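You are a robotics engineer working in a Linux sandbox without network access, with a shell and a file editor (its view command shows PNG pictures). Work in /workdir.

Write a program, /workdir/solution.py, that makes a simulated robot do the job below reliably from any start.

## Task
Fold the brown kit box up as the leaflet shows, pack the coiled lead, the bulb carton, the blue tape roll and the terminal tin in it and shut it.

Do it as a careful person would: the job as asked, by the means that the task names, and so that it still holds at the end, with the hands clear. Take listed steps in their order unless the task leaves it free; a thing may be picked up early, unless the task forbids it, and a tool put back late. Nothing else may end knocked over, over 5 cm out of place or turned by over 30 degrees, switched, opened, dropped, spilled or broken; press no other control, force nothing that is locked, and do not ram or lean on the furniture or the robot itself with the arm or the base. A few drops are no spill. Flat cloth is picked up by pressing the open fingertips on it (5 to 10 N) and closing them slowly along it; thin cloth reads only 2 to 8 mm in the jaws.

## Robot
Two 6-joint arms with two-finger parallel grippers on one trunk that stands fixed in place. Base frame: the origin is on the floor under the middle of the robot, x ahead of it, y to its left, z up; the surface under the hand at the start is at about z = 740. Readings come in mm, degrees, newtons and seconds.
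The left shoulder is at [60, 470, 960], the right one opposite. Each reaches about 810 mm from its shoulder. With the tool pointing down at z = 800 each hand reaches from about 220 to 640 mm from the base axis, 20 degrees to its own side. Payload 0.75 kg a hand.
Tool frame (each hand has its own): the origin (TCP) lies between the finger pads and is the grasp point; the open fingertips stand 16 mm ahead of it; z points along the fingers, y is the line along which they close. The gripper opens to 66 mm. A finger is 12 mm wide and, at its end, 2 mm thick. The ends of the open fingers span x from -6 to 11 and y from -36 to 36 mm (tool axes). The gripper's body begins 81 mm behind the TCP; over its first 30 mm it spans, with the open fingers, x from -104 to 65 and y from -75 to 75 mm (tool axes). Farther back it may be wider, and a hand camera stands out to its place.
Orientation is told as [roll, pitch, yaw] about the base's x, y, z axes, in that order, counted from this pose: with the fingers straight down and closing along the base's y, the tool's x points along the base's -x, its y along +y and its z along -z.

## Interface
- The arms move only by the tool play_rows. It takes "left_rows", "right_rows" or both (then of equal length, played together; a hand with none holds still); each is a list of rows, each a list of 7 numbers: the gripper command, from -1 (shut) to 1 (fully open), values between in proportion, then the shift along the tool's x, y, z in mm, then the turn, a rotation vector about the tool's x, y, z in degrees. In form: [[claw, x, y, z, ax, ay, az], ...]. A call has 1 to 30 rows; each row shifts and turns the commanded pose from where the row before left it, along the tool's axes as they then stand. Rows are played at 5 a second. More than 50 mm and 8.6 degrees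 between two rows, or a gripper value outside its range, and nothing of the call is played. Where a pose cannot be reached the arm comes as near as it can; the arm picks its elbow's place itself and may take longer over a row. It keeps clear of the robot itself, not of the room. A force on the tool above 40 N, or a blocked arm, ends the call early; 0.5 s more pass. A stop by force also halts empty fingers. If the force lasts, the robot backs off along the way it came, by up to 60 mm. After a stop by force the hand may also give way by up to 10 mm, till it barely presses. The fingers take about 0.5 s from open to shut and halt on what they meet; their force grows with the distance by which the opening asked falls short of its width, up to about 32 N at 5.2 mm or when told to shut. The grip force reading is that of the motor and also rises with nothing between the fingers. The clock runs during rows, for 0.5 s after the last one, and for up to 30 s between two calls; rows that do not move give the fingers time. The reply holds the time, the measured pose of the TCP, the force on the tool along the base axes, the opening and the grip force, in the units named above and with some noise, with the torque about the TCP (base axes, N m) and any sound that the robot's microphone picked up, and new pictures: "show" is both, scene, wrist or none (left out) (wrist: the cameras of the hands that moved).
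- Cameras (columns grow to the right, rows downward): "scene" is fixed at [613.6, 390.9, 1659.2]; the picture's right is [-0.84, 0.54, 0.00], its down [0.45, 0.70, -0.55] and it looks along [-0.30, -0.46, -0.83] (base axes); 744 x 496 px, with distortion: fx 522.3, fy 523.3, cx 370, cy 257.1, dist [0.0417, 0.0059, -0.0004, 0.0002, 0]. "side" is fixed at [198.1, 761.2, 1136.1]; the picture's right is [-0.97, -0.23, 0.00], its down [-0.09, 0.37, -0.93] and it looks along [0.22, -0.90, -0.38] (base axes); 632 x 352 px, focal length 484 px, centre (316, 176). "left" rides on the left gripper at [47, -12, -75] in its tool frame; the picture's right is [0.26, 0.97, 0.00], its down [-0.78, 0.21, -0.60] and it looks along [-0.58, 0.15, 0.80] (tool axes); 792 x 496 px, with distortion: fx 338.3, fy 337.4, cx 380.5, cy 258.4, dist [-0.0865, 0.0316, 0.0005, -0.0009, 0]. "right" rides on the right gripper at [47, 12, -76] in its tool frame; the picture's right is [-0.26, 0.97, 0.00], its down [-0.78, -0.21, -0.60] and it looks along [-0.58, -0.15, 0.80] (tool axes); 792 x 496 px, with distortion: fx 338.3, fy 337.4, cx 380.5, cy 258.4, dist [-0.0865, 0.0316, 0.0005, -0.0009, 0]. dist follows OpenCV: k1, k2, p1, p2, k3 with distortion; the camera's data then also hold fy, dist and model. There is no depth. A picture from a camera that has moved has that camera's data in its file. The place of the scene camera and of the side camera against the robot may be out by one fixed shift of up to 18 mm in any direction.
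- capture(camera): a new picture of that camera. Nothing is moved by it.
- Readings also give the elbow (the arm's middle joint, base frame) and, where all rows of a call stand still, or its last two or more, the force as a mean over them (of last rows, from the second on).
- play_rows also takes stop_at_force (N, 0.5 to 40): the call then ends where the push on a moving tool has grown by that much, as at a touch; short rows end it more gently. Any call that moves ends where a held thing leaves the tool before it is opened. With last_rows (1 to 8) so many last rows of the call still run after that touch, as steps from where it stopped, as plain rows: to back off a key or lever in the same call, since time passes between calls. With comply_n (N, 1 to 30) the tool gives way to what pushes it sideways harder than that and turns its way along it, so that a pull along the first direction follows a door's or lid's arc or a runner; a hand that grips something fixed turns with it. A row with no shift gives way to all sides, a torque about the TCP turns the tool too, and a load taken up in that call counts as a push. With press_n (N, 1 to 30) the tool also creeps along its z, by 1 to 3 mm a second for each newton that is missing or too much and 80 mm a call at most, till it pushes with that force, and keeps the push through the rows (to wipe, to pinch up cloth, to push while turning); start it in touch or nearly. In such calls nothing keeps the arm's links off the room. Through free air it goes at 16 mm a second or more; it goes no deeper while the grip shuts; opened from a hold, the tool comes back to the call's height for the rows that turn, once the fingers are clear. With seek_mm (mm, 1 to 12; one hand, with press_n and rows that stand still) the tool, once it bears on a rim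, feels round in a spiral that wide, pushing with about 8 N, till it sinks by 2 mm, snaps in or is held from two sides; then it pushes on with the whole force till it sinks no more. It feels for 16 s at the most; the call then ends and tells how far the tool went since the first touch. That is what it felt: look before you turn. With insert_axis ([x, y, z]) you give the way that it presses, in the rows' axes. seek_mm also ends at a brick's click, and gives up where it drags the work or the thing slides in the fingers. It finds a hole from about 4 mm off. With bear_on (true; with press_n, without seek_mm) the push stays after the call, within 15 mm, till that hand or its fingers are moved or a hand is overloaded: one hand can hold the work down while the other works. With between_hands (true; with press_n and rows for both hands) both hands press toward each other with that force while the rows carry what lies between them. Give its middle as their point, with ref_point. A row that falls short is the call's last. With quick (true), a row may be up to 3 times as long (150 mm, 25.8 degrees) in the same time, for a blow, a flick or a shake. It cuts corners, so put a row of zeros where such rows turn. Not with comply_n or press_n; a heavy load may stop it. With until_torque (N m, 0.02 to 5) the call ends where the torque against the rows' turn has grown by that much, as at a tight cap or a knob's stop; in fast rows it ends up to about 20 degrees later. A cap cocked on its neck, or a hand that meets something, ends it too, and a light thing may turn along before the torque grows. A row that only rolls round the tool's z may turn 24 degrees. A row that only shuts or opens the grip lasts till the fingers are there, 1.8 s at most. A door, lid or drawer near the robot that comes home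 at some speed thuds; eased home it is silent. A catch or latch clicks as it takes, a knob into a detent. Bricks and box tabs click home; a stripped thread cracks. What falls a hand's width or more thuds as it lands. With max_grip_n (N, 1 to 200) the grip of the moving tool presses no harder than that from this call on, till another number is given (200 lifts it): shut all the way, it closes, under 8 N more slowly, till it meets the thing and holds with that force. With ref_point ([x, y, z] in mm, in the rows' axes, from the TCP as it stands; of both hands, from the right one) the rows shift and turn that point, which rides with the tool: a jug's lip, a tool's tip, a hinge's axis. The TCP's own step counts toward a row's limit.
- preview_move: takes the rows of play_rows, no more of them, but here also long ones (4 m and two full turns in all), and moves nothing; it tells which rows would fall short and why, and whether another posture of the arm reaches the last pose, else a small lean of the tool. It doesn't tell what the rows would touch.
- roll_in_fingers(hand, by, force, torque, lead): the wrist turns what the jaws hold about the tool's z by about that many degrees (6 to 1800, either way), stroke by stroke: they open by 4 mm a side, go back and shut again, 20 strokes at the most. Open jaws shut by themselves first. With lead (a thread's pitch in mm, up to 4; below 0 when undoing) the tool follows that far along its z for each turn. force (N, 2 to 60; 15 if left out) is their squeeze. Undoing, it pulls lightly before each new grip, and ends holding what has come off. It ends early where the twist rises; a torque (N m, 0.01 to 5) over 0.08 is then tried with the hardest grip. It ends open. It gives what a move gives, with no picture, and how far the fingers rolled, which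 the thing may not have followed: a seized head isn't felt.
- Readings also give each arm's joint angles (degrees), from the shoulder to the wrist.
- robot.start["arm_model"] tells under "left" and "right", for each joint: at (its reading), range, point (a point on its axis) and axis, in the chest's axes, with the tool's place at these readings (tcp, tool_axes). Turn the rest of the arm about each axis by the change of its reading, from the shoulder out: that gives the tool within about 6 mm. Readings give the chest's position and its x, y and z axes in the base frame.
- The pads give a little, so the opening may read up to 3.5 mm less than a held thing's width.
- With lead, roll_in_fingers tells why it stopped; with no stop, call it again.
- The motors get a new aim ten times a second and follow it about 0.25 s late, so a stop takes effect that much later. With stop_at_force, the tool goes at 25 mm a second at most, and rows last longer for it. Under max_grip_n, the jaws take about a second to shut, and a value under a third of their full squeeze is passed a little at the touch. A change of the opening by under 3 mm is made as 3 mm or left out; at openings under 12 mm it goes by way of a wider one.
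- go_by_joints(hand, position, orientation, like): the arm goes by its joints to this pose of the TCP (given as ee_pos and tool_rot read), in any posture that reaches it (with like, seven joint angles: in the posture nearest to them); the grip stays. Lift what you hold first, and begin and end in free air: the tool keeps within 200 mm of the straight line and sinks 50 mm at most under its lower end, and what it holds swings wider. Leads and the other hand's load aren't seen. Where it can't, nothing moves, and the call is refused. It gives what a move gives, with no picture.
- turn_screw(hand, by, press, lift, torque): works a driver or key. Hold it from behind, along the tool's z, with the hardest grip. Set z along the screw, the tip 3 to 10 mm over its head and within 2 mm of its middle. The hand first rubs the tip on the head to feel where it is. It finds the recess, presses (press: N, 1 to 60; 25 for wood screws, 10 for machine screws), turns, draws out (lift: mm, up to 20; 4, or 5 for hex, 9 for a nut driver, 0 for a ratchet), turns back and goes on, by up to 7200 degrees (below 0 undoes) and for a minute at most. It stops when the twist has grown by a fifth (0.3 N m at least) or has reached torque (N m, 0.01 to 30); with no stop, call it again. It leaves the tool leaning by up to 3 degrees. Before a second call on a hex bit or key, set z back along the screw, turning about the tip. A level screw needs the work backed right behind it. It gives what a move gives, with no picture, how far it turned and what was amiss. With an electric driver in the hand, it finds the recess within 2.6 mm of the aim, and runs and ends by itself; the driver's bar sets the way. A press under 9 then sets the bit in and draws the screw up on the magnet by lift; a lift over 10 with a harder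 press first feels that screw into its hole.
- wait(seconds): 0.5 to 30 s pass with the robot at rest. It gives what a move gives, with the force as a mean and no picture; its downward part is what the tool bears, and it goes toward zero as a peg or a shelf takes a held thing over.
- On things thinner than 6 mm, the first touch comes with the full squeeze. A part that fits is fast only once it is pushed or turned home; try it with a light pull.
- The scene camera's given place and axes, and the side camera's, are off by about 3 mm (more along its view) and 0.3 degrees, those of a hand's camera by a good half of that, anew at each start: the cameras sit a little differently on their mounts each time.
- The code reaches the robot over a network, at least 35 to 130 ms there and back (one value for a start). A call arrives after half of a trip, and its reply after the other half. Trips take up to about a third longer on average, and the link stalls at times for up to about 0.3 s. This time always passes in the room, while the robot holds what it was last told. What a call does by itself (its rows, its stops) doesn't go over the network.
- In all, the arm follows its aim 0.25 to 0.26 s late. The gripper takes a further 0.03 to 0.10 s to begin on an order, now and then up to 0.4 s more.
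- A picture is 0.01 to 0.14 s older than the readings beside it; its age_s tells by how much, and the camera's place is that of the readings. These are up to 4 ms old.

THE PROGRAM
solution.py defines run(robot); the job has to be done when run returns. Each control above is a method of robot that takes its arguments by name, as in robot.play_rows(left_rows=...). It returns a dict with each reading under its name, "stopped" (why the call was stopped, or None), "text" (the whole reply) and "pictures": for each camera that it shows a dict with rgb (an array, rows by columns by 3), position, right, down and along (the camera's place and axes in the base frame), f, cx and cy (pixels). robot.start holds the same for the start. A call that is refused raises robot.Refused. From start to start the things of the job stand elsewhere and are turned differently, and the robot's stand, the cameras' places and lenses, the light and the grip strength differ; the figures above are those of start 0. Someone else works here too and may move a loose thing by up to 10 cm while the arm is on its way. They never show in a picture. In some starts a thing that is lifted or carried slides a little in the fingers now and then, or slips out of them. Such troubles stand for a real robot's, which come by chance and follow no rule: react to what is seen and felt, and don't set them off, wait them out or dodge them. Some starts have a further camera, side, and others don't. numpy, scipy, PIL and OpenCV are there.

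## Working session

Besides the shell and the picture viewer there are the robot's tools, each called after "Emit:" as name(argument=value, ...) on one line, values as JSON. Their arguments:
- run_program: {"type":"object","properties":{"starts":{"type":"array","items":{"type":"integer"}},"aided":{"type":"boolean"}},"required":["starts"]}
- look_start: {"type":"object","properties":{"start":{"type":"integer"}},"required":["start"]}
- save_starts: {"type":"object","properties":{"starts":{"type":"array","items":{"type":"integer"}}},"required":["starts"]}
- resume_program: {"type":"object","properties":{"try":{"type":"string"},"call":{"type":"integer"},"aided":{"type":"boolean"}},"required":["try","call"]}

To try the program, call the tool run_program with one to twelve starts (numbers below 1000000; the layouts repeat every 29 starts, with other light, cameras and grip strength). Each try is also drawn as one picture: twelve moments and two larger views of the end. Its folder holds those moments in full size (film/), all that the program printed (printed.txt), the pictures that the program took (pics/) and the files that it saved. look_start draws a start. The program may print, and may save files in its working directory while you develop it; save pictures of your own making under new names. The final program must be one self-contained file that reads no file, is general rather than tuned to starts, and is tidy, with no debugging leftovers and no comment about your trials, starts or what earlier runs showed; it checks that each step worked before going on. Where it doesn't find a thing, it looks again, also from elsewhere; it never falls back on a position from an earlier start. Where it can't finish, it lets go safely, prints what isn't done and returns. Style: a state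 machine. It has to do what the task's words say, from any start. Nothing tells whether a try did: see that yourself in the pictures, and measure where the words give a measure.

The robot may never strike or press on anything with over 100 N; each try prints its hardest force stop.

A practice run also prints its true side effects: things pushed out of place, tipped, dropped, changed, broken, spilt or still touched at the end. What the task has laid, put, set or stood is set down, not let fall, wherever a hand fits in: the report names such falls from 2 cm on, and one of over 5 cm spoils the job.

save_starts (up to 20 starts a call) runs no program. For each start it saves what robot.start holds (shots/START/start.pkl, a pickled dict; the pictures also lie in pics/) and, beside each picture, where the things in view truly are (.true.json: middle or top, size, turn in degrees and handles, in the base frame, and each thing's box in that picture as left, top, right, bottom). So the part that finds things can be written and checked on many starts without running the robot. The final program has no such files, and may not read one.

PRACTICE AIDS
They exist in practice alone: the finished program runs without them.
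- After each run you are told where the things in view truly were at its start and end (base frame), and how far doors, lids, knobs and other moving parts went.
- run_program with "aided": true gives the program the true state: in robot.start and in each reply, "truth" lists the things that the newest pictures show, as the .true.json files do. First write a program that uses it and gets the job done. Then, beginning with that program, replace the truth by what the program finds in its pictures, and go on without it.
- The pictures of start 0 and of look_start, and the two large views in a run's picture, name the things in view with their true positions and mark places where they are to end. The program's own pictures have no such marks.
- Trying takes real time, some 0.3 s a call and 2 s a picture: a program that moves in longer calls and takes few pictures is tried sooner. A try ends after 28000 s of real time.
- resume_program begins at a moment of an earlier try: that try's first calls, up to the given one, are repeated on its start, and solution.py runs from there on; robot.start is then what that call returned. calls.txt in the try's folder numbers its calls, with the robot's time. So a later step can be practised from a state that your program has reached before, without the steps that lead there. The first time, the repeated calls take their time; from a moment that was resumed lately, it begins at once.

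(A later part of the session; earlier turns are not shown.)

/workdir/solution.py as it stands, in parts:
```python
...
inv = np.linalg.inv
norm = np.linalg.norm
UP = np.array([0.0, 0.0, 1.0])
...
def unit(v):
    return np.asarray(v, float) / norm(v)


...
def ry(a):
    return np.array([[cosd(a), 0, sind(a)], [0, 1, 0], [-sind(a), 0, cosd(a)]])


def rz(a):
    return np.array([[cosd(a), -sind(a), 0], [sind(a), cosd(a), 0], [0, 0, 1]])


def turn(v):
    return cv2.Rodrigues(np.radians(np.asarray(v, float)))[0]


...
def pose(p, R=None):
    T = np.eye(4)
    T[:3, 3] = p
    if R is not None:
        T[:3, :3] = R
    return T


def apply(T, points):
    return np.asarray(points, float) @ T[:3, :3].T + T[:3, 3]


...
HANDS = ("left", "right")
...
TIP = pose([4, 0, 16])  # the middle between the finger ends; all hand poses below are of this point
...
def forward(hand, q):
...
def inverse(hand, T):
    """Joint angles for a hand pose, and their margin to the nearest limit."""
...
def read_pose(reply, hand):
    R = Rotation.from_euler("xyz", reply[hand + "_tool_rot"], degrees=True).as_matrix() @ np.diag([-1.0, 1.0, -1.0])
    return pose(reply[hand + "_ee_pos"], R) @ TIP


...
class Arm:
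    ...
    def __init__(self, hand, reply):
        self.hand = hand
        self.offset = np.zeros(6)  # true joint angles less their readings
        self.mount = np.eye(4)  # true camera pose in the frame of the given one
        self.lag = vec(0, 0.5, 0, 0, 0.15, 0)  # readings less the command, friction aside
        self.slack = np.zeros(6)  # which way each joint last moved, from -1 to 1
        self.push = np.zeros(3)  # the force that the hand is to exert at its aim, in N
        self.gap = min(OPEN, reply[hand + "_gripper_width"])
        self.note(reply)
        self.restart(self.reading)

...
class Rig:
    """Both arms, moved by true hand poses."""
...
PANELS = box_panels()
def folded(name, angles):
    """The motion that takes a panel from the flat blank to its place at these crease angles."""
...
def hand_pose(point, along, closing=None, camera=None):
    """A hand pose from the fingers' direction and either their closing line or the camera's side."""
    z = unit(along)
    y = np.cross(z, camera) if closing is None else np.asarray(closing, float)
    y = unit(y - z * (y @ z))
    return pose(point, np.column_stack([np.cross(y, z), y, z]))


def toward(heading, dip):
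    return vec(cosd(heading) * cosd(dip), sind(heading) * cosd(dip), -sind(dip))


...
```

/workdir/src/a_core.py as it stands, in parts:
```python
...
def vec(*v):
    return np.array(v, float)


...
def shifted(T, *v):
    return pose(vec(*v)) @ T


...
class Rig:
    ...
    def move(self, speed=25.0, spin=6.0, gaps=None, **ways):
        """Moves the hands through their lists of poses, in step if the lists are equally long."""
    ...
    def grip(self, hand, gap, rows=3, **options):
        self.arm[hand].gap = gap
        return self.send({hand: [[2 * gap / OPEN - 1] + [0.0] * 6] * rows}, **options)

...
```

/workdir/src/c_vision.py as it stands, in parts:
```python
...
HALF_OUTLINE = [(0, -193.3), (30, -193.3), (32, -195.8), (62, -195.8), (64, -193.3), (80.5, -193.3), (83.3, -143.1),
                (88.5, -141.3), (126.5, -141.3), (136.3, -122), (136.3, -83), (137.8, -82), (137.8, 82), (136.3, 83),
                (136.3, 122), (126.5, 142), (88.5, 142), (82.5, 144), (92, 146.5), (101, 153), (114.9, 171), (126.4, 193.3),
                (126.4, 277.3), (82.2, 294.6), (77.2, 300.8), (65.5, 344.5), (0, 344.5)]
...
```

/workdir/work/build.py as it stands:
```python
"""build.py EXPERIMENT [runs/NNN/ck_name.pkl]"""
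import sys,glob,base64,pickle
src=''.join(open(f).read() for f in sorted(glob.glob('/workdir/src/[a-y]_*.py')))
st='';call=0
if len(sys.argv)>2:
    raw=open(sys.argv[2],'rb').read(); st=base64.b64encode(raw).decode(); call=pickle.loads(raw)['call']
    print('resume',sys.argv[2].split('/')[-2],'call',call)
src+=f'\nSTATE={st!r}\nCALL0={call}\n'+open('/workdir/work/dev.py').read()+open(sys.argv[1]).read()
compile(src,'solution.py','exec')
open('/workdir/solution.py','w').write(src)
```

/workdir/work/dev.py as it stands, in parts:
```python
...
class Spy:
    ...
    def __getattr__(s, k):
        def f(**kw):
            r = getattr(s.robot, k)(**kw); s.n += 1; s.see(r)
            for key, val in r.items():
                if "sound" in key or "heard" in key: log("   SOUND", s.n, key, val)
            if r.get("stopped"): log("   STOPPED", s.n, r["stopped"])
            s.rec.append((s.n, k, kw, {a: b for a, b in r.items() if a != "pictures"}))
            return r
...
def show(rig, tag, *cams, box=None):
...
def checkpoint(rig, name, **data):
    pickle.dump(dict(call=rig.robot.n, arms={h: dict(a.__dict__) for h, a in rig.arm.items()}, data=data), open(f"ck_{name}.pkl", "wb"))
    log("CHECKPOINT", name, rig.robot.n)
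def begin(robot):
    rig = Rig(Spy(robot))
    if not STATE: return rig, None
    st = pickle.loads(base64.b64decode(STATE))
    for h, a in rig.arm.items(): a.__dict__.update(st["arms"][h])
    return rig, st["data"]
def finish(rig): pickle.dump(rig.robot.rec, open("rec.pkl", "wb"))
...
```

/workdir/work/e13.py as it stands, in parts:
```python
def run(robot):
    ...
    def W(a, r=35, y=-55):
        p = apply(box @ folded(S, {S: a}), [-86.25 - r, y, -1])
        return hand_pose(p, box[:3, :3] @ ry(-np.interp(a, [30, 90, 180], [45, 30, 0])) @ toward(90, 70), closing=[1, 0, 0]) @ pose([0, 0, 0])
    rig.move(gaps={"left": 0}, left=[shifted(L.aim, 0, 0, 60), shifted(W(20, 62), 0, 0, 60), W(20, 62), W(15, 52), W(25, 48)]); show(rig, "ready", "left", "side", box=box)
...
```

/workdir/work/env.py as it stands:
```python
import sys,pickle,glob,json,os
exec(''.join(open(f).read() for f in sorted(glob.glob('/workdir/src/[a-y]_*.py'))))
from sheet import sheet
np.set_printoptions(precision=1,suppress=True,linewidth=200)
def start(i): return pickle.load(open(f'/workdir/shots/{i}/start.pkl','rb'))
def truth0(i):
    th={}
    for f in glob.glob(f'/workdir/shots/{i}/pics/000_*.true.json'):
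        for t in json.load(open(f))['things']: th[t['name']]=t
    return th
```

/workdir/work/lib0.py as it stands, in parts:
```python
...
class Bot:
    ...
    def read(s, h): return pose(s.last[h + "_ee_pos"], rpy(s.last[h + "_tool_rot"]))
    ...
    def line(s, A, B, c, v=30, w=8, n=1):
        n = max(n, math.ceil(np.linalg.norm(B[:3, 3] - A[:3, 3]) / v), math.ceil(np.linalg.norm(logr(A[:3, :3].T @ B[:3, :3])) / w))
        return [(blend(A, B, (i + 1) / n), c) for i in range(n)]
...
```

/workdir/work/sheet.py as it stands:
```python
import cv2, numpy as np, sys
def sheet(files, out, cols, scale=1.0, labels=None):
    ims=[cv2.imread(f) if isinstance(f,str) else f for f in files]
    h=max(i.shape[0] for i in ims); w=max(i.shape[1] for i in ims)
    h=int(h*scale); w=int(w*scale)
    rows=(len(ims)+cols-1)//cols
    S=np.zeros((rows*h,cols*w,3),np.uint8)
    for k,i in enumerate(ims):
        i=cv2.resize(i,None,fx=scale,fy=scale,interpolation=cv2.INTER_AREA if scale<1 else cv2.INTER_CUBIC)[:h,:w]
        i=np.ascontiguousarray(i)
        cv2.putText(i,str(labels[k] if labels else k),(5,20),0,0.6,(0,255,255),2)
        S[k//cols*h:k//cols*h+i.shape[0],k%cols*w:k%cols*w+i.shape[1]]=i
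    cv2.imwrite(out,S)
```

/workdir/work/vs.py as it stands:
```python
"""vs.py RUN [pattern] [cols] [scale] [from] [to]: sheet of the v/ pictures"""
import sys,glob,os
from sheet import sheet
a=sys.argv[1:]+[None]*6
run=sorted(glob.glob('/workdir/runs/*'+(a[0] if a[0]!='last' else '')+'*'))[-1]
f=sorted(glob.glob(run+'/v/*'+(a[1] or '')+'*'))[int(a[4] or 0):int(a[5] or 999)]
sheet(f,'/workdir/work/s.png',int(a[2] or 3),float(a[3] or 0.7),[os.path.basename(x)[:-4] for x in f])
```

```bash
cd /workdir; cat > work/geom.py <<'E'
"""offline clearance model (needs src loaded)"""
from scipy.spatial import ConvexHull
def _box(x0,x1,y0,y1,z0,z1): return np.array([[x,y,z] for x in (x0,x1) for y in (y0,y1) for z in (z0,z1)],float)
def hand_parts(hand,gap):
    g=gap/2; parts={}
    for s in (1,-1):
        parts['f%+d'%s]=np.array([(x,s*(g+y),z) for x,y,z in [(-6,0,0),(4,0,0),(-6,1.5,0),(4,1.5,0),(-29,2,-62),(20,2,-62),(-29,28,-62),(20,28,-62),(-23,2,-88),(15,2,-88),(-23,28,-88),(15,28,-88)]],float)
    parts['rail']=_box(-32,15,-75,75,-118,-88)
    c=-12 if hand=='left' else 12
    parts['cam']=np.vstack([_box(40,61,c-11,c+11,-110,-87),_box(15,40,c-5,c+5,-106,-98)])
    parts['dummy']=np.vstack([_box(-108,-60,-24,24,-155,-108),_box(-60,-40,-17,17,-150,-120)])
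    parts['body']=_box(-44,22,-25,25,-235,-118)
    return parts
def cloud(V,step=5.0):
    H=ConvexHull(V); out=[]
    for tri in H.simplices:
        a,b,c=V[tri]; n=int(max(norm(a-b),norm(b-c),norm(c-a))/step)+1
        i,j=np.meshgrid(range(n+1),range(n+1)); m=i+j<=n
        out.append(a+(b-a)*i[m][:,None]/n+(c-a)*j[m][:,None]/n)
    P=np.vstack(out); _,k=np.unique(np.round(P/ (step*0.6)),axis=0,return_index=True)
    return np.vstack([V,P[k]])
_C={}
def hand_model(hand,gap):
    key=(hand,round(gap))
    if key not in _C:
        parts=hand_parts(hand,round(gap)); _C[key]={k:(cloud(V,3 if k[0]=='f' else 7),ConvexHull(V).equations) for k,V in parts.items()}
    return _C[key]
def sd_convex(P,eq): return (P@eq[:,:3].T+eq[:,3]).max(1)
def panel_cloud(name,step=3.0):
    if name not in _C:
        poly=np.array(PANELS[name][3],np.float32); lo,hi=poly.min(0),poly.max(0)
        P=[(x,y) for x in np.arange(lo[0],hi[0],step) for y in np.arange(lo[1],hi[1],step) if cv2.pointPolygonTest(poly,(float(x),float(y)),False)>0]
        for a,b in zip(poly,np.roll(poly,1,0)): P+=list(np.linspace(a,b,int(norm(a-b)/2)+2))
        _C[name]=np.column_stack([np.array(P),np.full(len(P),0.75)])
    return _C[name]
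PLAT=ConvexHull(_box(-300,180,-700,700,790,833)).equations
def table_eq(edge): return ConvexHull(_box(edge,900,-700,900,700,740)).equations
LEAF=ConvexHull(_box(650,800,-380,120,740,1005)).equations
def clear(hand,T,gap,box=None,angles=None,other=None,edge=240,limit=6.0):
    """all (what, part, distance) under limit"""
    out=[]; M=hand_model(hand,gap); Ti=inv(T); tab=table_eq(edge)
    for k,(P,eq) in M.items():
        W=apply(T,P)
        for n,e in (('table',tab),('plat',PLAT),('leaf',LEAF)):
            d=sd_convex(W,e).min()
            if d<limit: out.append((n,k,round(d,1)))
        if other is not None:
            oh,oT,og=other; Q=apply(inv(oT),W)
            for ok,(_,oe) in hand_model(oh,og).items():
                d=sd_convex(Q,oe).min()
                if d<limit+6: out.append(('other.'+ok,k,round(d,1)))
    if box is not None:
        for name in PANELS:
            Q=apply(Ti@box@folded(name,angles),panel_cloud(name))
            for k,(P,eq) in M.items():
                d=sd_convex(Q,eq).min()-0.75
                if d<limit: out.append((name,k,round(d,1)))
    return out
def draw(box,angles,hands,eye,target=None,size=(520,420),f=900,extra=()):
    target=apply(box,[0,0,30]) if target is None else np.array(target,float); eye=target+np.array(eye,float)
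    z=unit(target-eye); x=unit(np.cross(z,UP if abs(z[2])<0.99 else [1,0,0])); y=np.cross(z,x); R=np.column_stack([x,y,z])
    faces=[]
    for name in PANELS:
        P=apply(box@folded(name,angles),np.column_stack([PANELS[name][3],np.full(len(PANELS[name][3]),0.75)]))
        for i in range(1,len(P)-1): faces.append((P[[0,i,i+1]],(110,165,205)))
    for h,T,g in hands:
        for k,V in hand_parts(h,g).items():
            for tri in ConvexHull(V).simplices: faces.append((apply(T,V[tri]),(200,120,90) if h=='left' else (90,170,90)))
    for V,col in [(_box(240,800,-500,500,730,739.5),(225,225,225)),(_box(140,180,-500,500,790,833),(120,120,120))]+list(extra):
        for tri in ConvexHull(V).simplices: faces.append((V[tri],col))
    im=np.full((size[1],size[0],3),255,np.uint8); zb=np.zeros(size[::-1]); 
    for P,col in faces:
        X=(P-eye)@R
        if X[:,2].min()<20: continue
        uv=X[:,:2]/X[:,2:]*f+np.array(size)/2
        lo=np.clip(np.floor(uv.min(0)).astype(int),0,size); hi=np.clip(np.ceil(uv.max(0)).astype(int)+1,0,size)
        A=np.column_stack([uv,np.ones(3)])
        if (hi<=lo).any() or abs(np.linalg.det(A))<1e-6: continue
        u,v=np.meshgrid(np.arange(lo[0],hi[0]),np.arange(lo[1],hi[1])); w=np.stack([u,v,np.ones_like(u)],-1)@inv(A)
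        iz=w@(1/X[:,2]); m=(w.min(-1)>=-1e-6)&(iz>zb[lo[1]:hi[1],lo[0]:hi[0]])
        n=unit(np.cross(P[1]-P[0],P[2]-P[0])); sh=0.5+0.5*abs(n@unit([0.35,0.5,0.8]))
        zb[lo[1]:hi[1],lo[0]:hi[0]][m]=iz[m]; im[lo[1]:hi[1],lo[0]:hi[0]][m]=np.array(col)*sh
    return im
E
cat >> work/env.py <<'E'
exec(open('/workdir/work/geom.py').read())
E
cat > work/dry.py <<'E'
"""dry.py: runs solution.py against an ideal robot (no physics); reports reach failures and room/hand clearances"""
import sys,os,pickle,glob
os.makedirs('/tmp/dry',exist_ok=True); src=open('/workdir/solution.py').read(); os.chdir('/tmp/dry')
G={}; exec(compile(src,'solution.py','exec'),G); exec(open('/workdir/work/geom.py').read(),G); globals().update({k:v for k,v in G.items() if k[0]!='_'})
class Fake:
    class Refused(Exception): pass
    def __init__(s,start): s.start=start; s.r=dict(start); s.T={h:read_pose(start,h)@inv(TIP) for h in HANDS}; s.gap={h:start[h+'_gripper_width'] for h in HANDS}; s.n=0; s.t=0; s.rig=None; s.seen={}
    def reply(s):
        for h in HANDS:
            s.r[h+'_ee_pos']=s.T[h][:3,3].tolist(); s.r[h+'_tool_rot']=Rotation.from_matrix(s.T[h][:3,:3]@np.diag([-1.,1,-1])).as_euler('xyz',degrees=True).tolist(); s.r[h+'_gripper_width']=s.gap[h]
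        s.r['stopped']=None; return dict(s.r)
    def play_rows(s,**kw):
        s.n+=1; n=max(len(kw.get(h+'_rows',[])) for h in HANDS); s.t+=0.2*n+0.7; worst={}
        for i in range(n):
            for h in HANDS:
                if h+'_rows' in kw:
                    r=kw[h+'_rows'][i]; assert norm(r[1:4])<50 and norm(r[4:])<8.6,r
                    s.T[h]=s.T[h]@pose(r[1:4],turn(r[4:])); s.gap[h]=(r[0]+1)*33
            A={h:forward(h,inverse(h,s.T[h]@TIP)[0]+G['RIG'].arm[h].offset) for h in HANDS}
            for h,o in (HANDS,HANDS[::-1]):
                if h+'_rows' in kw and (i%2 or i==n-1):
                    for w,k,d in clear(h,A[h],s.gap[h],other=(o,A[o],s.gap[o]),limit=4):
                        if not (w=='table' and k[0]=='f'): worst[h[0]+'.'+k+'~'+w]=min(d,worst.get(h[0]+'.'+k+'~'+w,99))
        if worst: G['log']('   DRY',{k:float(v) for k,v in worst.items()})
        return s.reply()
    def wait(s,seconds): s.t+=seconds; return s.reply()
    def capture(s,camera): return {'pictures':{camera:s.start['pictures'][camera]}}
st=pickle.load(open('/workdir/shots/5/start.pkl','rb'))
if len(sys.argv)>1:
    rec=pickle.load(open(sys.argv[1],'rb')); st=dict(st,**rec['reply'])
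try: G['run'](Fake(st))
finally: print(''.join(l[:int(os.environ.get('W',150))].rstrip('\n')+'\n' for l in open('dev.txt') if 'DRY' in l or l[0]=='[' and os.environ.get('ALL') or l[0] not in '[ '))
E
python3 - <<'E'
s=open('/workdir/work/dev.py').read()
s=s.replace("dict(call=rig.robot.n,","dict(call=rig.robot.n, reply=dict({k: v for k, v in rig.reply.items() if k != 'pictures'}, truth=list(rig.robot.th.values())),")
s=s.replace("    rig = Rig(Spy(robot))\n","    global RIG\n    RIG = rig = Rig(Spy(robot))\n")
open('/workdir/work/dev.py','w').write(s)
E
sed -i 's/toward(90, 70), closing=\[1, 0, 0\])/toward(90, 70), camera=[0, 1, 0])/' work/e13.py; python3 work/build.py work/e13.py runs/015_start5/ck_held.pkl
cd work; python3 - <<'E'
from env import *
S=('side',-1); box=pose([381,10,740],rz(-175))
for a in (15,25,60,90,120,150,178):
    p = apply(box @ folded(S, {S: a}), [-86.25 - 42, -55, -1])
    T=hand_pose(p, box[:3, :3] @ ry(-np.interp(a, [30, 90, 180], [45, 30, 0])) @ toward(90, 70), camera=[0, 1, 0])
    H=hand_pose(apply(box, [15, 25, 1.5]), toward(90, 45), closing=[1, 0, 0])
    print(a,inverse('left',T),clear('left',T,0,box,{S:a},('right',H,20),limit=1))
E
```

```text
resume 015_start5 call 92
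15 (array([ 28.2,  84.4,  11.3,  43. , 107.5, -47.5]), np.float64(-28.10159868909068)) [('leaf', 'body', np.float64(-5.5)), (('side', -1), 'f+1', np.float64(-3.4)), (('side', -1), 'f-1', np.float64(-1.8))]
25 (array([ 28.3,  83.8,  11.3,  43.2, 107.9, -47. ]), np.float64(-26.850947174346913)) [('leaf', 'body', np.float64(-5.7)), (('side', -1), 'f+1', np.float64(-2.5)), (('side', -1), 'f-1', np.float64(-1.5))]
60 (array([ 30.2,  80.7,  11.3,  38.9, 104.2, -47.9]), np.float64(-10.687761411367148)) [(('side', -1), 'f+1', np.float64(0.8)), (('side', -1), 'f-1', np.float64(-3.6))]
90 (array([ 32.6,  66.7,  35.7,  33.9,  89.2, -55.7]), np.float64(3.3296934438706103)) [(('side', -1), 'f+1', np.float64(0.8)), (('side', -1), 'f-1', np.float64(-0.6))]
120 (array([ 36. ,  53.3,  60.5,  29.9,  70.1, -61.9]), np.float64(16.6792386656642)) [(('side', -1), 'f+1', np.float64(0.8)), (('side', -1), 'f-1', np.float64(-0.5))]
150 (array([ 39.7,  46.6,  75.3,  26.4,  53.5, -63.9]), np.float64(23.434874357605104)) [(('side', -1), 'f+1', np.float64(0.4)), (('side', -1), 'f-1', np.float64(-0.6))]
178 (array([ 42.9,  44. ,  84.4,  22.1,  39. , -63. ]), np.float64(26.041969948175662)) [('base', 'f+1', np.float64(1.0)), (('side', -1), 'f+1', np.float64(-0.1)), (('side', -1), 'f-1', np.float64(-0.3))]
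```

```bash
cd /workdir; cat > work/e13.py <<'E'
def run(robot):
    rig, d = begin(robot); L, R = rig.arm["left"], rig.arm["right"]; box = d["box"]
    S, E = ("side", -1), ("ear", -1, -1)
    def G(back=0, dip=0): return hand_pose(vec(-114, -116, 0.75) - back * toward(60, dip), toward(60, dip), camera=toward(-30, 0))
    rig.move(speed=8, left=[box @ folded(E, {S: b, E: 10}) @ G() for b in np.linspace(25, 90, 7)]); show(rig, "fold90", box=box)
    rig.grip("left", 66); rig.move(left=L.aim @ pose([0, 0, -60])); show(rig, "free90")
    def H(z): return hand_pose(apply(box, [20, 35, z]), toward(90, 45), closing=[1, 0, 0])
    R.push = vec(0, 0, 0); rig.move(right=shifted(R.aim, 0, 0, 20)); rig.move(gaps={"right": 20}, right=[H(20), H(2)]); R.push = vec(0, 0, -12); rig.move(right=H(1.5))
    def W(a, r=44, y=-45, gap=30):
        p = apply(box @ folded(S, {S: a}), [-86.25 - r, y, -0.5])
        if a < 90: p = apply(box @ folded(S, {S: a}), [-137.8, y, 0]) - UP * 8
        T = hand_pose(p, box[:3, :3] @ toward(90, 55), camera=[0, 1, 0])
        return T @ pose([0, -math.copysign(gap / 2, T[0, 1]), 0])
    rig.move(gaps={"left": 30}, left=[shifted(L.aim, 0, 0, 60), shifted(W(35), 8, 0, 60), shifted(W(35), 8, 0, 10)]); show(rig, "ready", "left", box=box)
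    rig.move(gaps={"left": 66}, left=shifted(W(35, gap=66), 8, 0, 0))
    prev = 35
    for a, hold in ((90, 0), (90, 10), (120, 0), (150, 0), (150, 0), (150, 10), (178, 0), (178, 20)):
        rig.move(speed=10, left=[W(b, gap=66) for b in np.linspace(prev, a, 12)]); show(rig, f"fold{a}", "left", box=box)
        if hold: rig.robot.wait(seconds=hold); show(rig, "held")
        prev = max(30, a - 125)
        rig.move(speed=10, left=[W(b, gap=66) for b in np.linspace(a, prev, 12)]); show(rig, f"free{a}", "left")
    for k in range(3): rig.robot.wait(seconds=20); show(rig, "later")
    finish(rig)
E
python3 work/build.py work/e13.py runs/015_start5/ck_held.pkl; python3 - <<'E'
import pickle
r=pickle.load(open('/workdir/runs/015_start5/ck_held.pkl','rb'))
import sys; sys.path.insert(0,'/workdir/work')
from env import *
rep={}
for h,a in r['arms'].items():
    T=a['sent']@inv(TIP); rep[h+'_ee_pos']=T[:3,3].tolist(); rep[h+'_tool_rot']=Rotation.from_matrix(T[:3,:3]@np.diag([-1.,1,-1])).as_euler('xyz',degrees=True).tolist(); rep[h+'_gripper_width']=a['gap']
pickle.dump({'reply':rep},open('/tmp/ck.pkl','wb'))
E
python3 work/dry.py /tmp/ck.pkl 2>&1 | tail -20
```

```text
resume 015_start5 call 92
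   DRY {'l.rail~table': -7.8}
   DRY {'r.dummy~table': -0.6}
   DRY {'r.dummy~table': -11.9}
```

```bash
cd /workdir; sed -i 's/toward(90, 45), closing/toward(90, 55), closing/' work/e13.py; python3 work/build.py work/e13.py runs/015_start5/ck_held.pkl; python3 work/dry.py /tmp/ck.pkl 2>&1 | tail
```

```text
resume 015_start5 call 92
   DRY {'l.rail~table': -7.8}
```

Emit:
resume_program(try="015_start5", call=92, aided=true)

```text
start 5: the program ran to its end; ended at 297 s after 47 calls; force stops 0; side effects: kit box is still touched; picture: runs/017_start5/film.png
truly, at the start (base frame, mm): brown kit box middle [413.0, 9.0, 741.0], turned 179.0 degrees; coiled lead middle [277.0, 240.0, 750.0], turned 178.0 degrees; brown kit box inside top [413.0, 8.0, 742.0], turned 179.0 degrees; bulb carton middle [526.0, 295.0, 754.0], turned -119.0 degrees; blue tape roll middle [604.0, 184.0, 749.0], turned 116.0 degrees; terminal tin middle [328.0, -432.0, 750.0], turned 172.0 degrees; brown kit box right back ear middle [299.0, -101.0, 741.0], turned to 0.0 degrees (shut 90.0, open 0.0); brown kit box back wall middle [411.0, -103.0, 741.0], turned to -0.0 degrees (shut 90.0, open 0.0); brown kit box inner wall middle [416.0, 179.0, 741.0], turned to -0.0 degrees (shut 90.0, open 0.0); brown kit box right side middle [300.0, 11.0, 741.0], turned to -0.0 degrees (shut 90.0, open 0.0); brown kit box right lid wing middle [306.0, -212.0, 741.0], turned to 0.0 degrees (shut 90.0, open 0.0); brown kit box wall top middle [415.0, 150.0, 741.0], turned to -0.0 degrees (shut 90.0, open 0.0); brown kit box lid middle [409.0, -210.0, 741.0], turned to 0.0 degrees (shut 90.0, open 0.0); brown kit box front wall middle [415.0, 121.0, 741.0], turned to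 -0.0 degrees (shut 90.0, open 0.0); brown kit box left front ear middle [527.0, 119.0, 741.0], turned to -0.0 degrees (shut 90.0, open 0.0); brown kit box left back ear middle [524.0, -104.0, 741.0], turned to 0.0 degrees (shut 90.0, open 0.0)
truly, at the end (base frame, mm): brown kit box middle [377.0, 9.0, 741.0], turned -174.0 degrees; coiled lead middle [277.0, 240.0, 750.0], turned 178.0 degrees; brown kit box inside top [377.0, 8.0, 742.0], turned -174.0 degrees; bulb carton middle [526.0, 295.0, 754.0], turned -119.0 degrees; blue tape roll middle [604.0, 184.0, 749.0], turned 116.0 degrees; terminal tin middle [328.0, -432.0, 750.0], turned 172.0 degrees; brown kit box left side middle [463.0, 18.0, 768.0], turned to 91.2 degrees (shut 90.0, open 0.0); brown kit box left front ear middle [464.0, 128.0, 768.0], turned to -25.0 degrees (shut 90.0, open 0.0); brown kit box back wall middle [388.0, -102.0, 741.0], turned to 0.2 degrees (shut 90.0, open 0.0); brown kit box right side middle [265.0, -2.0, 742.0], turned to 1.1 degrees (shut 90.0, open 0.0); brown kit box front wall middle [366.0, 121.0, 741.0], turned to 0.1 degrees (shut 90.0, open 0.0); brown kit box right back ear middle [276.0, -112.0, 742.0], turned to 1.0 degrees (shut 90.0, open 0.0); brown kit box wall top middle [364.0, 150.0, 741.0], turned to 0.1 degrees (shut 90.0, open 0.0); brown kit box left back ear middle [485.0, -89.0, 768.0], turned to -25.0 degrees (shut 90.0, open 0.0); brown kit box inner wall middle [361.0, 178.0, 741.0], turned to 0.0 degrees (shut 90.0, open 0.0); brown kit box lid middle [399.0, -209.0, 741.0], turned to -0.2 degrees (shut 90.0, open 0.0)
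truly, parts that move: brown kit box right back ear turns from 90 (shut) to 0 (open) degrees: 0 at the start, 0 to 5.2 on the way, 1 at the end; brown kit box back wall turns from 90 (shut) to 0 (open) degrees: -0 at the start, -0 to 5.5 on the way, 0.2 at the end; brown kit box inner wall turns from 90 (shut) to 0 (open) degrees: -0 at the start, -0 to -0 on the way, 0 at the end; brown kit box right side turns from 90 (shut) to 0 (open) degrees: -0 at the start, -0 to 1.4 on the way, 1.1 at the end; brown kit box right lid wing turns from 90 (shut) to 0 (open) degrees: 0 at the start, 0 to 0 on the way, 0 at the end; brown kit box wall top turns from 90 (shut) to 0 (open) degrees: -0 at the start, -0 to 0.1 on the way, 0.1 at the end; brown kit box lid turns from 90 (shut) to 0 (open) degrees: 0 at the start, -0.2 to 0 on the way, -0.2 at the end; brown kit box front wall turns from 90 (shut) to 0 (open) degrees: -0 at the start, -0 to 0.1 on the way, 0.1 at the end
```

```bash
cd /workdir; cat $(ls -d runs/*|tail -1)/dev.txt | cut -c1-170; python3 work/vs.py last "" 5 0.4
```

```text
[93] fold90: box [380.0, 10.0, 741.0] -175.0 tilt 0 | LS=90 RS=1 LFE=8 RFE=0 LBE=1 RBE=1 FW=0 WT=0
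       L at [ -79.9 -116.7   28.9] miss [ 0.5 -1.2  0.4] F [ 7.3 -4.  -7.7] w 1.5 R at [-21.4   6.3   4.9] miss [-1.4 -3.7  3.4] F [ 0.2 -1.  10. ] w 50.0
[95] free90: box [380.0, 10.0, 741.0] -175.0 tilt 0 | LS=44 RS=1 LFE=0 RFE=0 LBE=1 RBE=1 FW=0 WT=0
[100] ready: box [379.0, 9.0, 741.0] -175.0 tilt 0 | LS=44 RS=1 LFE=0 RFE=0? LBE=1 RBE=1 FW=0 WT=0 BW=0 LID=-0
       L at [-116.7  -50.6   27.1] miss [ 5.3 -5.2 -4.1] F [-4.7  3.3  2.6] w 30.0 R at [17.8 29.1  5. ] miss [-2.2 -5.9  3.5] F [ 0.2 -0.3 17.2] w 19.8
[103] fold90: box [379.0, 9.0, 741.0] -175.0 tilt 0 | LS=85 RS=1 LFE=0 RFE=0? LBE=1 RBE=1 FW=0 WT=0 BW=0 LID=-0
       L at [-57.3 -52.7  41.4] miss [-2.8 -6.  -2.1] F [10.7 -7.  -5. ] w 66.0 R at [17.9 29.1  5.1] miss [-2.1 -5.9  3.6] F [-0.1 -0.3 17.5] w 19.8
[105] free90: box [379.0, 9.0, 741.0] -175.0 tilt 0 | LS=45 RS=1 LFE=0 RFE=0? LBE=1 RBE=1 FW=0 WT=0 BW=0 LID=-0
[107] fold90: box [379.0, 9.0, 741.0] -175.0 tilt 0 | LS=83 RS=1 LFE=0 RFE=0? LBE=1 RBE=1 FW=0 WT=0 BW=0 LID=-0
       L at [-59.1 -51.8  40.6] miss [-4.6 -5.1 -2.9] F [10.7 -6.3 -5.5] w 66.0 R at [17.9 29.1  5.1] miss [-2.1 -5.9  3.6] F [ 0.1 -0.1 16.5] w 19.8
[108] held: box [379.0, 9.0, 741.0] -175.0 tilt 0 | LS=84 RS=1 LFE=0 RFE=0? LBE=1 RBE=1 FW=0 WT=0 BW=0 LID=-0
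[110] free90: box [378.0, 9.0, 741.0] -175.0 tilt 0 | LS=46 RS=1 LFE=0 RFE=0? LBE=1 RBE=1 FW=0 WT=0 BW=0 LID=-0
[112] fold120: box [378.0, 9.0, 741.0] -175.0 tilt 0 | LS=104 RS=1 LFE=0 RFE=0 LBE=1 RBE=1 WT=0 BW=0 LID=-0?
       L at [-41.1 -53.2  41.3] miss [-8.7 -6.5  3.1] F [ 9.6 -5.4 -3.3] w 66.0 R at [18.  29.   5.1] miss [-2.  -6.   3.6] F [ 0.5 -0.5 17.1] w 20.0
[114] free120: box [378.0, 9.0, 741.0] -175.0 tilt 0 | LS=52 RS=1 LFE=0 RFE=0? LBE=1 RBE=1 WT=0 BW=0 LID=-0
[116] fold150: box [378.0, 9.0, 741.0] -175.0 tilt 0 | LS=136 RS=1 LFE=-0 RFE=0 LBE=-0 RBE=1 WT=0 BW=0 LID=-0?
       L at [-24.6 -51.3  27.8] miss [-8.8 -4.6  5.1] F [2.  0.8 6. ] w 66.0 R at [18.1 28.9  5. ] miss [-1.9 -6.1  3.5] F [-0.9 -0.9 15.6] w 20.0
[118] free150: box [378.0, 9.0, 741.0] -175.0 tilt 0 | LS=70 RS=1 LFE=-1 RFE=0? LBE=-1 RBE=1 WT=0 BW=0 LID=-0
[120] fold150: box [378.0, 9.0, 741.0] -175.0 tilt 0 | LS=137 RS=1 LFE=-2 RFE=0 LBE=-2 RBE=1 WT=0 BW=0 LID=-0?
       L at [-22.9 -50.4  28.2] miss [-7.1 -3.7  5.6] F [ 2.8 -1.3  6.9] w 66.0 R at [18.1 28.9  5. ] miss [-1.9 -6.1  3.5] F [ 0.9 -0.5 15.9] w 20.0
[122] free150: box [378.0, 9.0, 741.0] -175.0 tilt 0 | LS=74 RS=1 LFE=-1 RFE=0? LBE=-1 RBE=1 WT=0 BW=0 LID=-0
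[124] fold150: box [378.0, 9.0, 741.0] -175.0 tilt 0 | LS=137 RS=1 LFE=-2 RFE=0 LBE=-2 RBE=1 WT=0 BW=0 LID=-0?
       L at [-22.6 -50.9  28.5] miss [-6.7 -4.2  5.9] F [ 3.2 -1.   6.5] w 66.0 R at [18.1 28.9  5. ] miss [-1.9 -6.1  3.5] F [-0.1 -0.6 16. ] w 20.0
[125] held: box [378.0, 9.0, 741.0] -175.0 tilt 0 | LS=140 RS=1 LFE=-8 LBE=-8 RBE=1 WT=0 BW=0 LID=-0?
[127] free150: box [378.0, 9.0, 741.0] -175.0 tilt 0 | LS=83 RS=1 LFE=-1 LBE=-1 RBE=1 WT=0 BW=0 LID=-0
[129] fold178: box [378.0, 9.0, 741.0] -175.0 tilt 0 | LS=144 RS=1 LFE=-16 LBE=-16 RBE=1 WT=0 BW=0 LID=-0?
       L at [-26.2 -48.8  18.9] miss [-16.9  -2.1  16.6] F [ 3.1  1.6 15.9] w 66.0 R at [18.1 28.9  5. ] miss [-1.9 -6.1  3.5] F [-0.2 -0.3 15.8] w 19.8
[131] free178: box [378.0, 9.0, 741.0] -175.0 tilt 0 | LS=84 RS=1 LFE=-6 LBE=-6 RBE=1 FW=0 WT=0 BW=0 LID=-0
[133] fold178: box [378.0, 9.0, 741.0] -175.0 tilt 0 | LS=144 RS=1 LFE=-18 RFE=0 LBE=-18 RBE=1 FW=0 WT=0 BW=0 LID=-0?
       L at [-25.6 -49.2  18.6] miss [-16.3  -2.5  16.3] F [ 3.5  1.5 14.8] w 66.0 R at [18.4 28.7  5. ] miss [-1.6 -6.3  3.5] F [-0.2  1.4 15.9] w 19.8
[134] held: box [377.0, 9.0, 741.0] -175.0 tilt 0 | LS=154 RS=1 LFE=-51 RFE=0 LBE=-51 RBE=1 WT=0 BW=0 LID=-0?
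[136] free178: box [377.0, 9.0, 741.0] -174.0 tilt 0 | LS=91 RS=1 LFE=-25 RFE=0? LBE=-25 RBE=1 FW=0 WT=0 BW=0 LID=-0
[137] later: box [377.0, 9.0, 741.0] -174.0 tilt 0 | LS=91 RS=1 LFE=-25 RFE=0? LBE=-25 RBE=1 FW=0 WT=0 BW=0 LID=-0
[138] later: box [377.0, 9.0, 741.0] -174.0 tilt 0 | LS=91 RS=1 LFE=-25 RFE=0? LBE=-25 RBE=1 FW=0 WT=0 BW=0 LID=-0
[139] later: box [377.0, 9.0, 741.0] -174.0 tilt 0 | LS=91 RS=1 LFE=-25 RFE=0? LBE=-25 RBE=1 FW=0 WT=0 BW=0 LID=-0
```

```bash
cd /workdir/work; cat > lay.py <<'E'
from env import *
ims=[]
for i in range(29):
    th=truth0(i); im=np.full((230,420,3),255,np.uint8)
    def px(p): p=np.asarray(p,float); return np.stack([210-p[...,1]*0.3,245-p[...,0]*0.3],-1).astype(np.int32)
    cv2.line(im,px([240,700]),px([240,-700]),(0,0,0)); cv2.line(im,px([180,700]),px([180,-700]),(150,150,150)); cv2.line(im,px([200,0]),px([750,0]),(220,220,220))
    t=th['brown kit box']; B=pose([*t['centre'][:2],740],rz(t['yaw']))
    o=np.array(HALF_OUTLINE+[(-x,y) for x,y in HALF_OUTLINE[::-1]]); o=np.column_stack([o,np.zeros(len(o))])
    cv2.fillPoly(im,[px(apply(B,o))],(120,170,210))
    f=abs(t['yaw'])<90
    cv2.polylines(im,[px(apply(pose([385,-40 if f else 40,740],rz(0 if f else 180)),o))],True,(0,160,0))
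    for n,c,r in (('coiled lead',(0,0,0),28),('bulb carton',(0,200,230),30),('blue tape roll',(220,60,0),27),('terminal tin',(0,0,220),24)):
        if n in th: cv2.circle(im,px(th[n]['centre']),int(r*0.3),c,-1)
    for n,tt in th.items():
        if not n.startswith('brown') and n not in('coiled lead','bulb carton','blue tape roll','terminal tin') and 'centre' in tt:
            s=tt['size']; c=apply(pose(tt['centre'],rz(tt['yaw'])),[[a*s[0]/2,b*s[1]/2,0] for a,b in((1,1),(1,-1),(-1,-1),(-1,1))]); cv2.polylines(im,[px(c)],True,(200,0,200))
            if i<3: print(i,n,tt['centre'],s,tt['yaw'])
    cv2.putText(im,str(i),(5,220),0,0.6,(0,0,255),2); ims.append(im)
ims+= [ims[0]*0]*3
cv2.imwrite('s.png',np.vstack([np.hstack(ims[k:k+4]) for k in range(0,32,4)]))
E
python3 lay.py
```

```text
2 folded blue t-shirt [480.0, 741.0, 749.0] [286.0, 372.0, 20.0] -91.0
```

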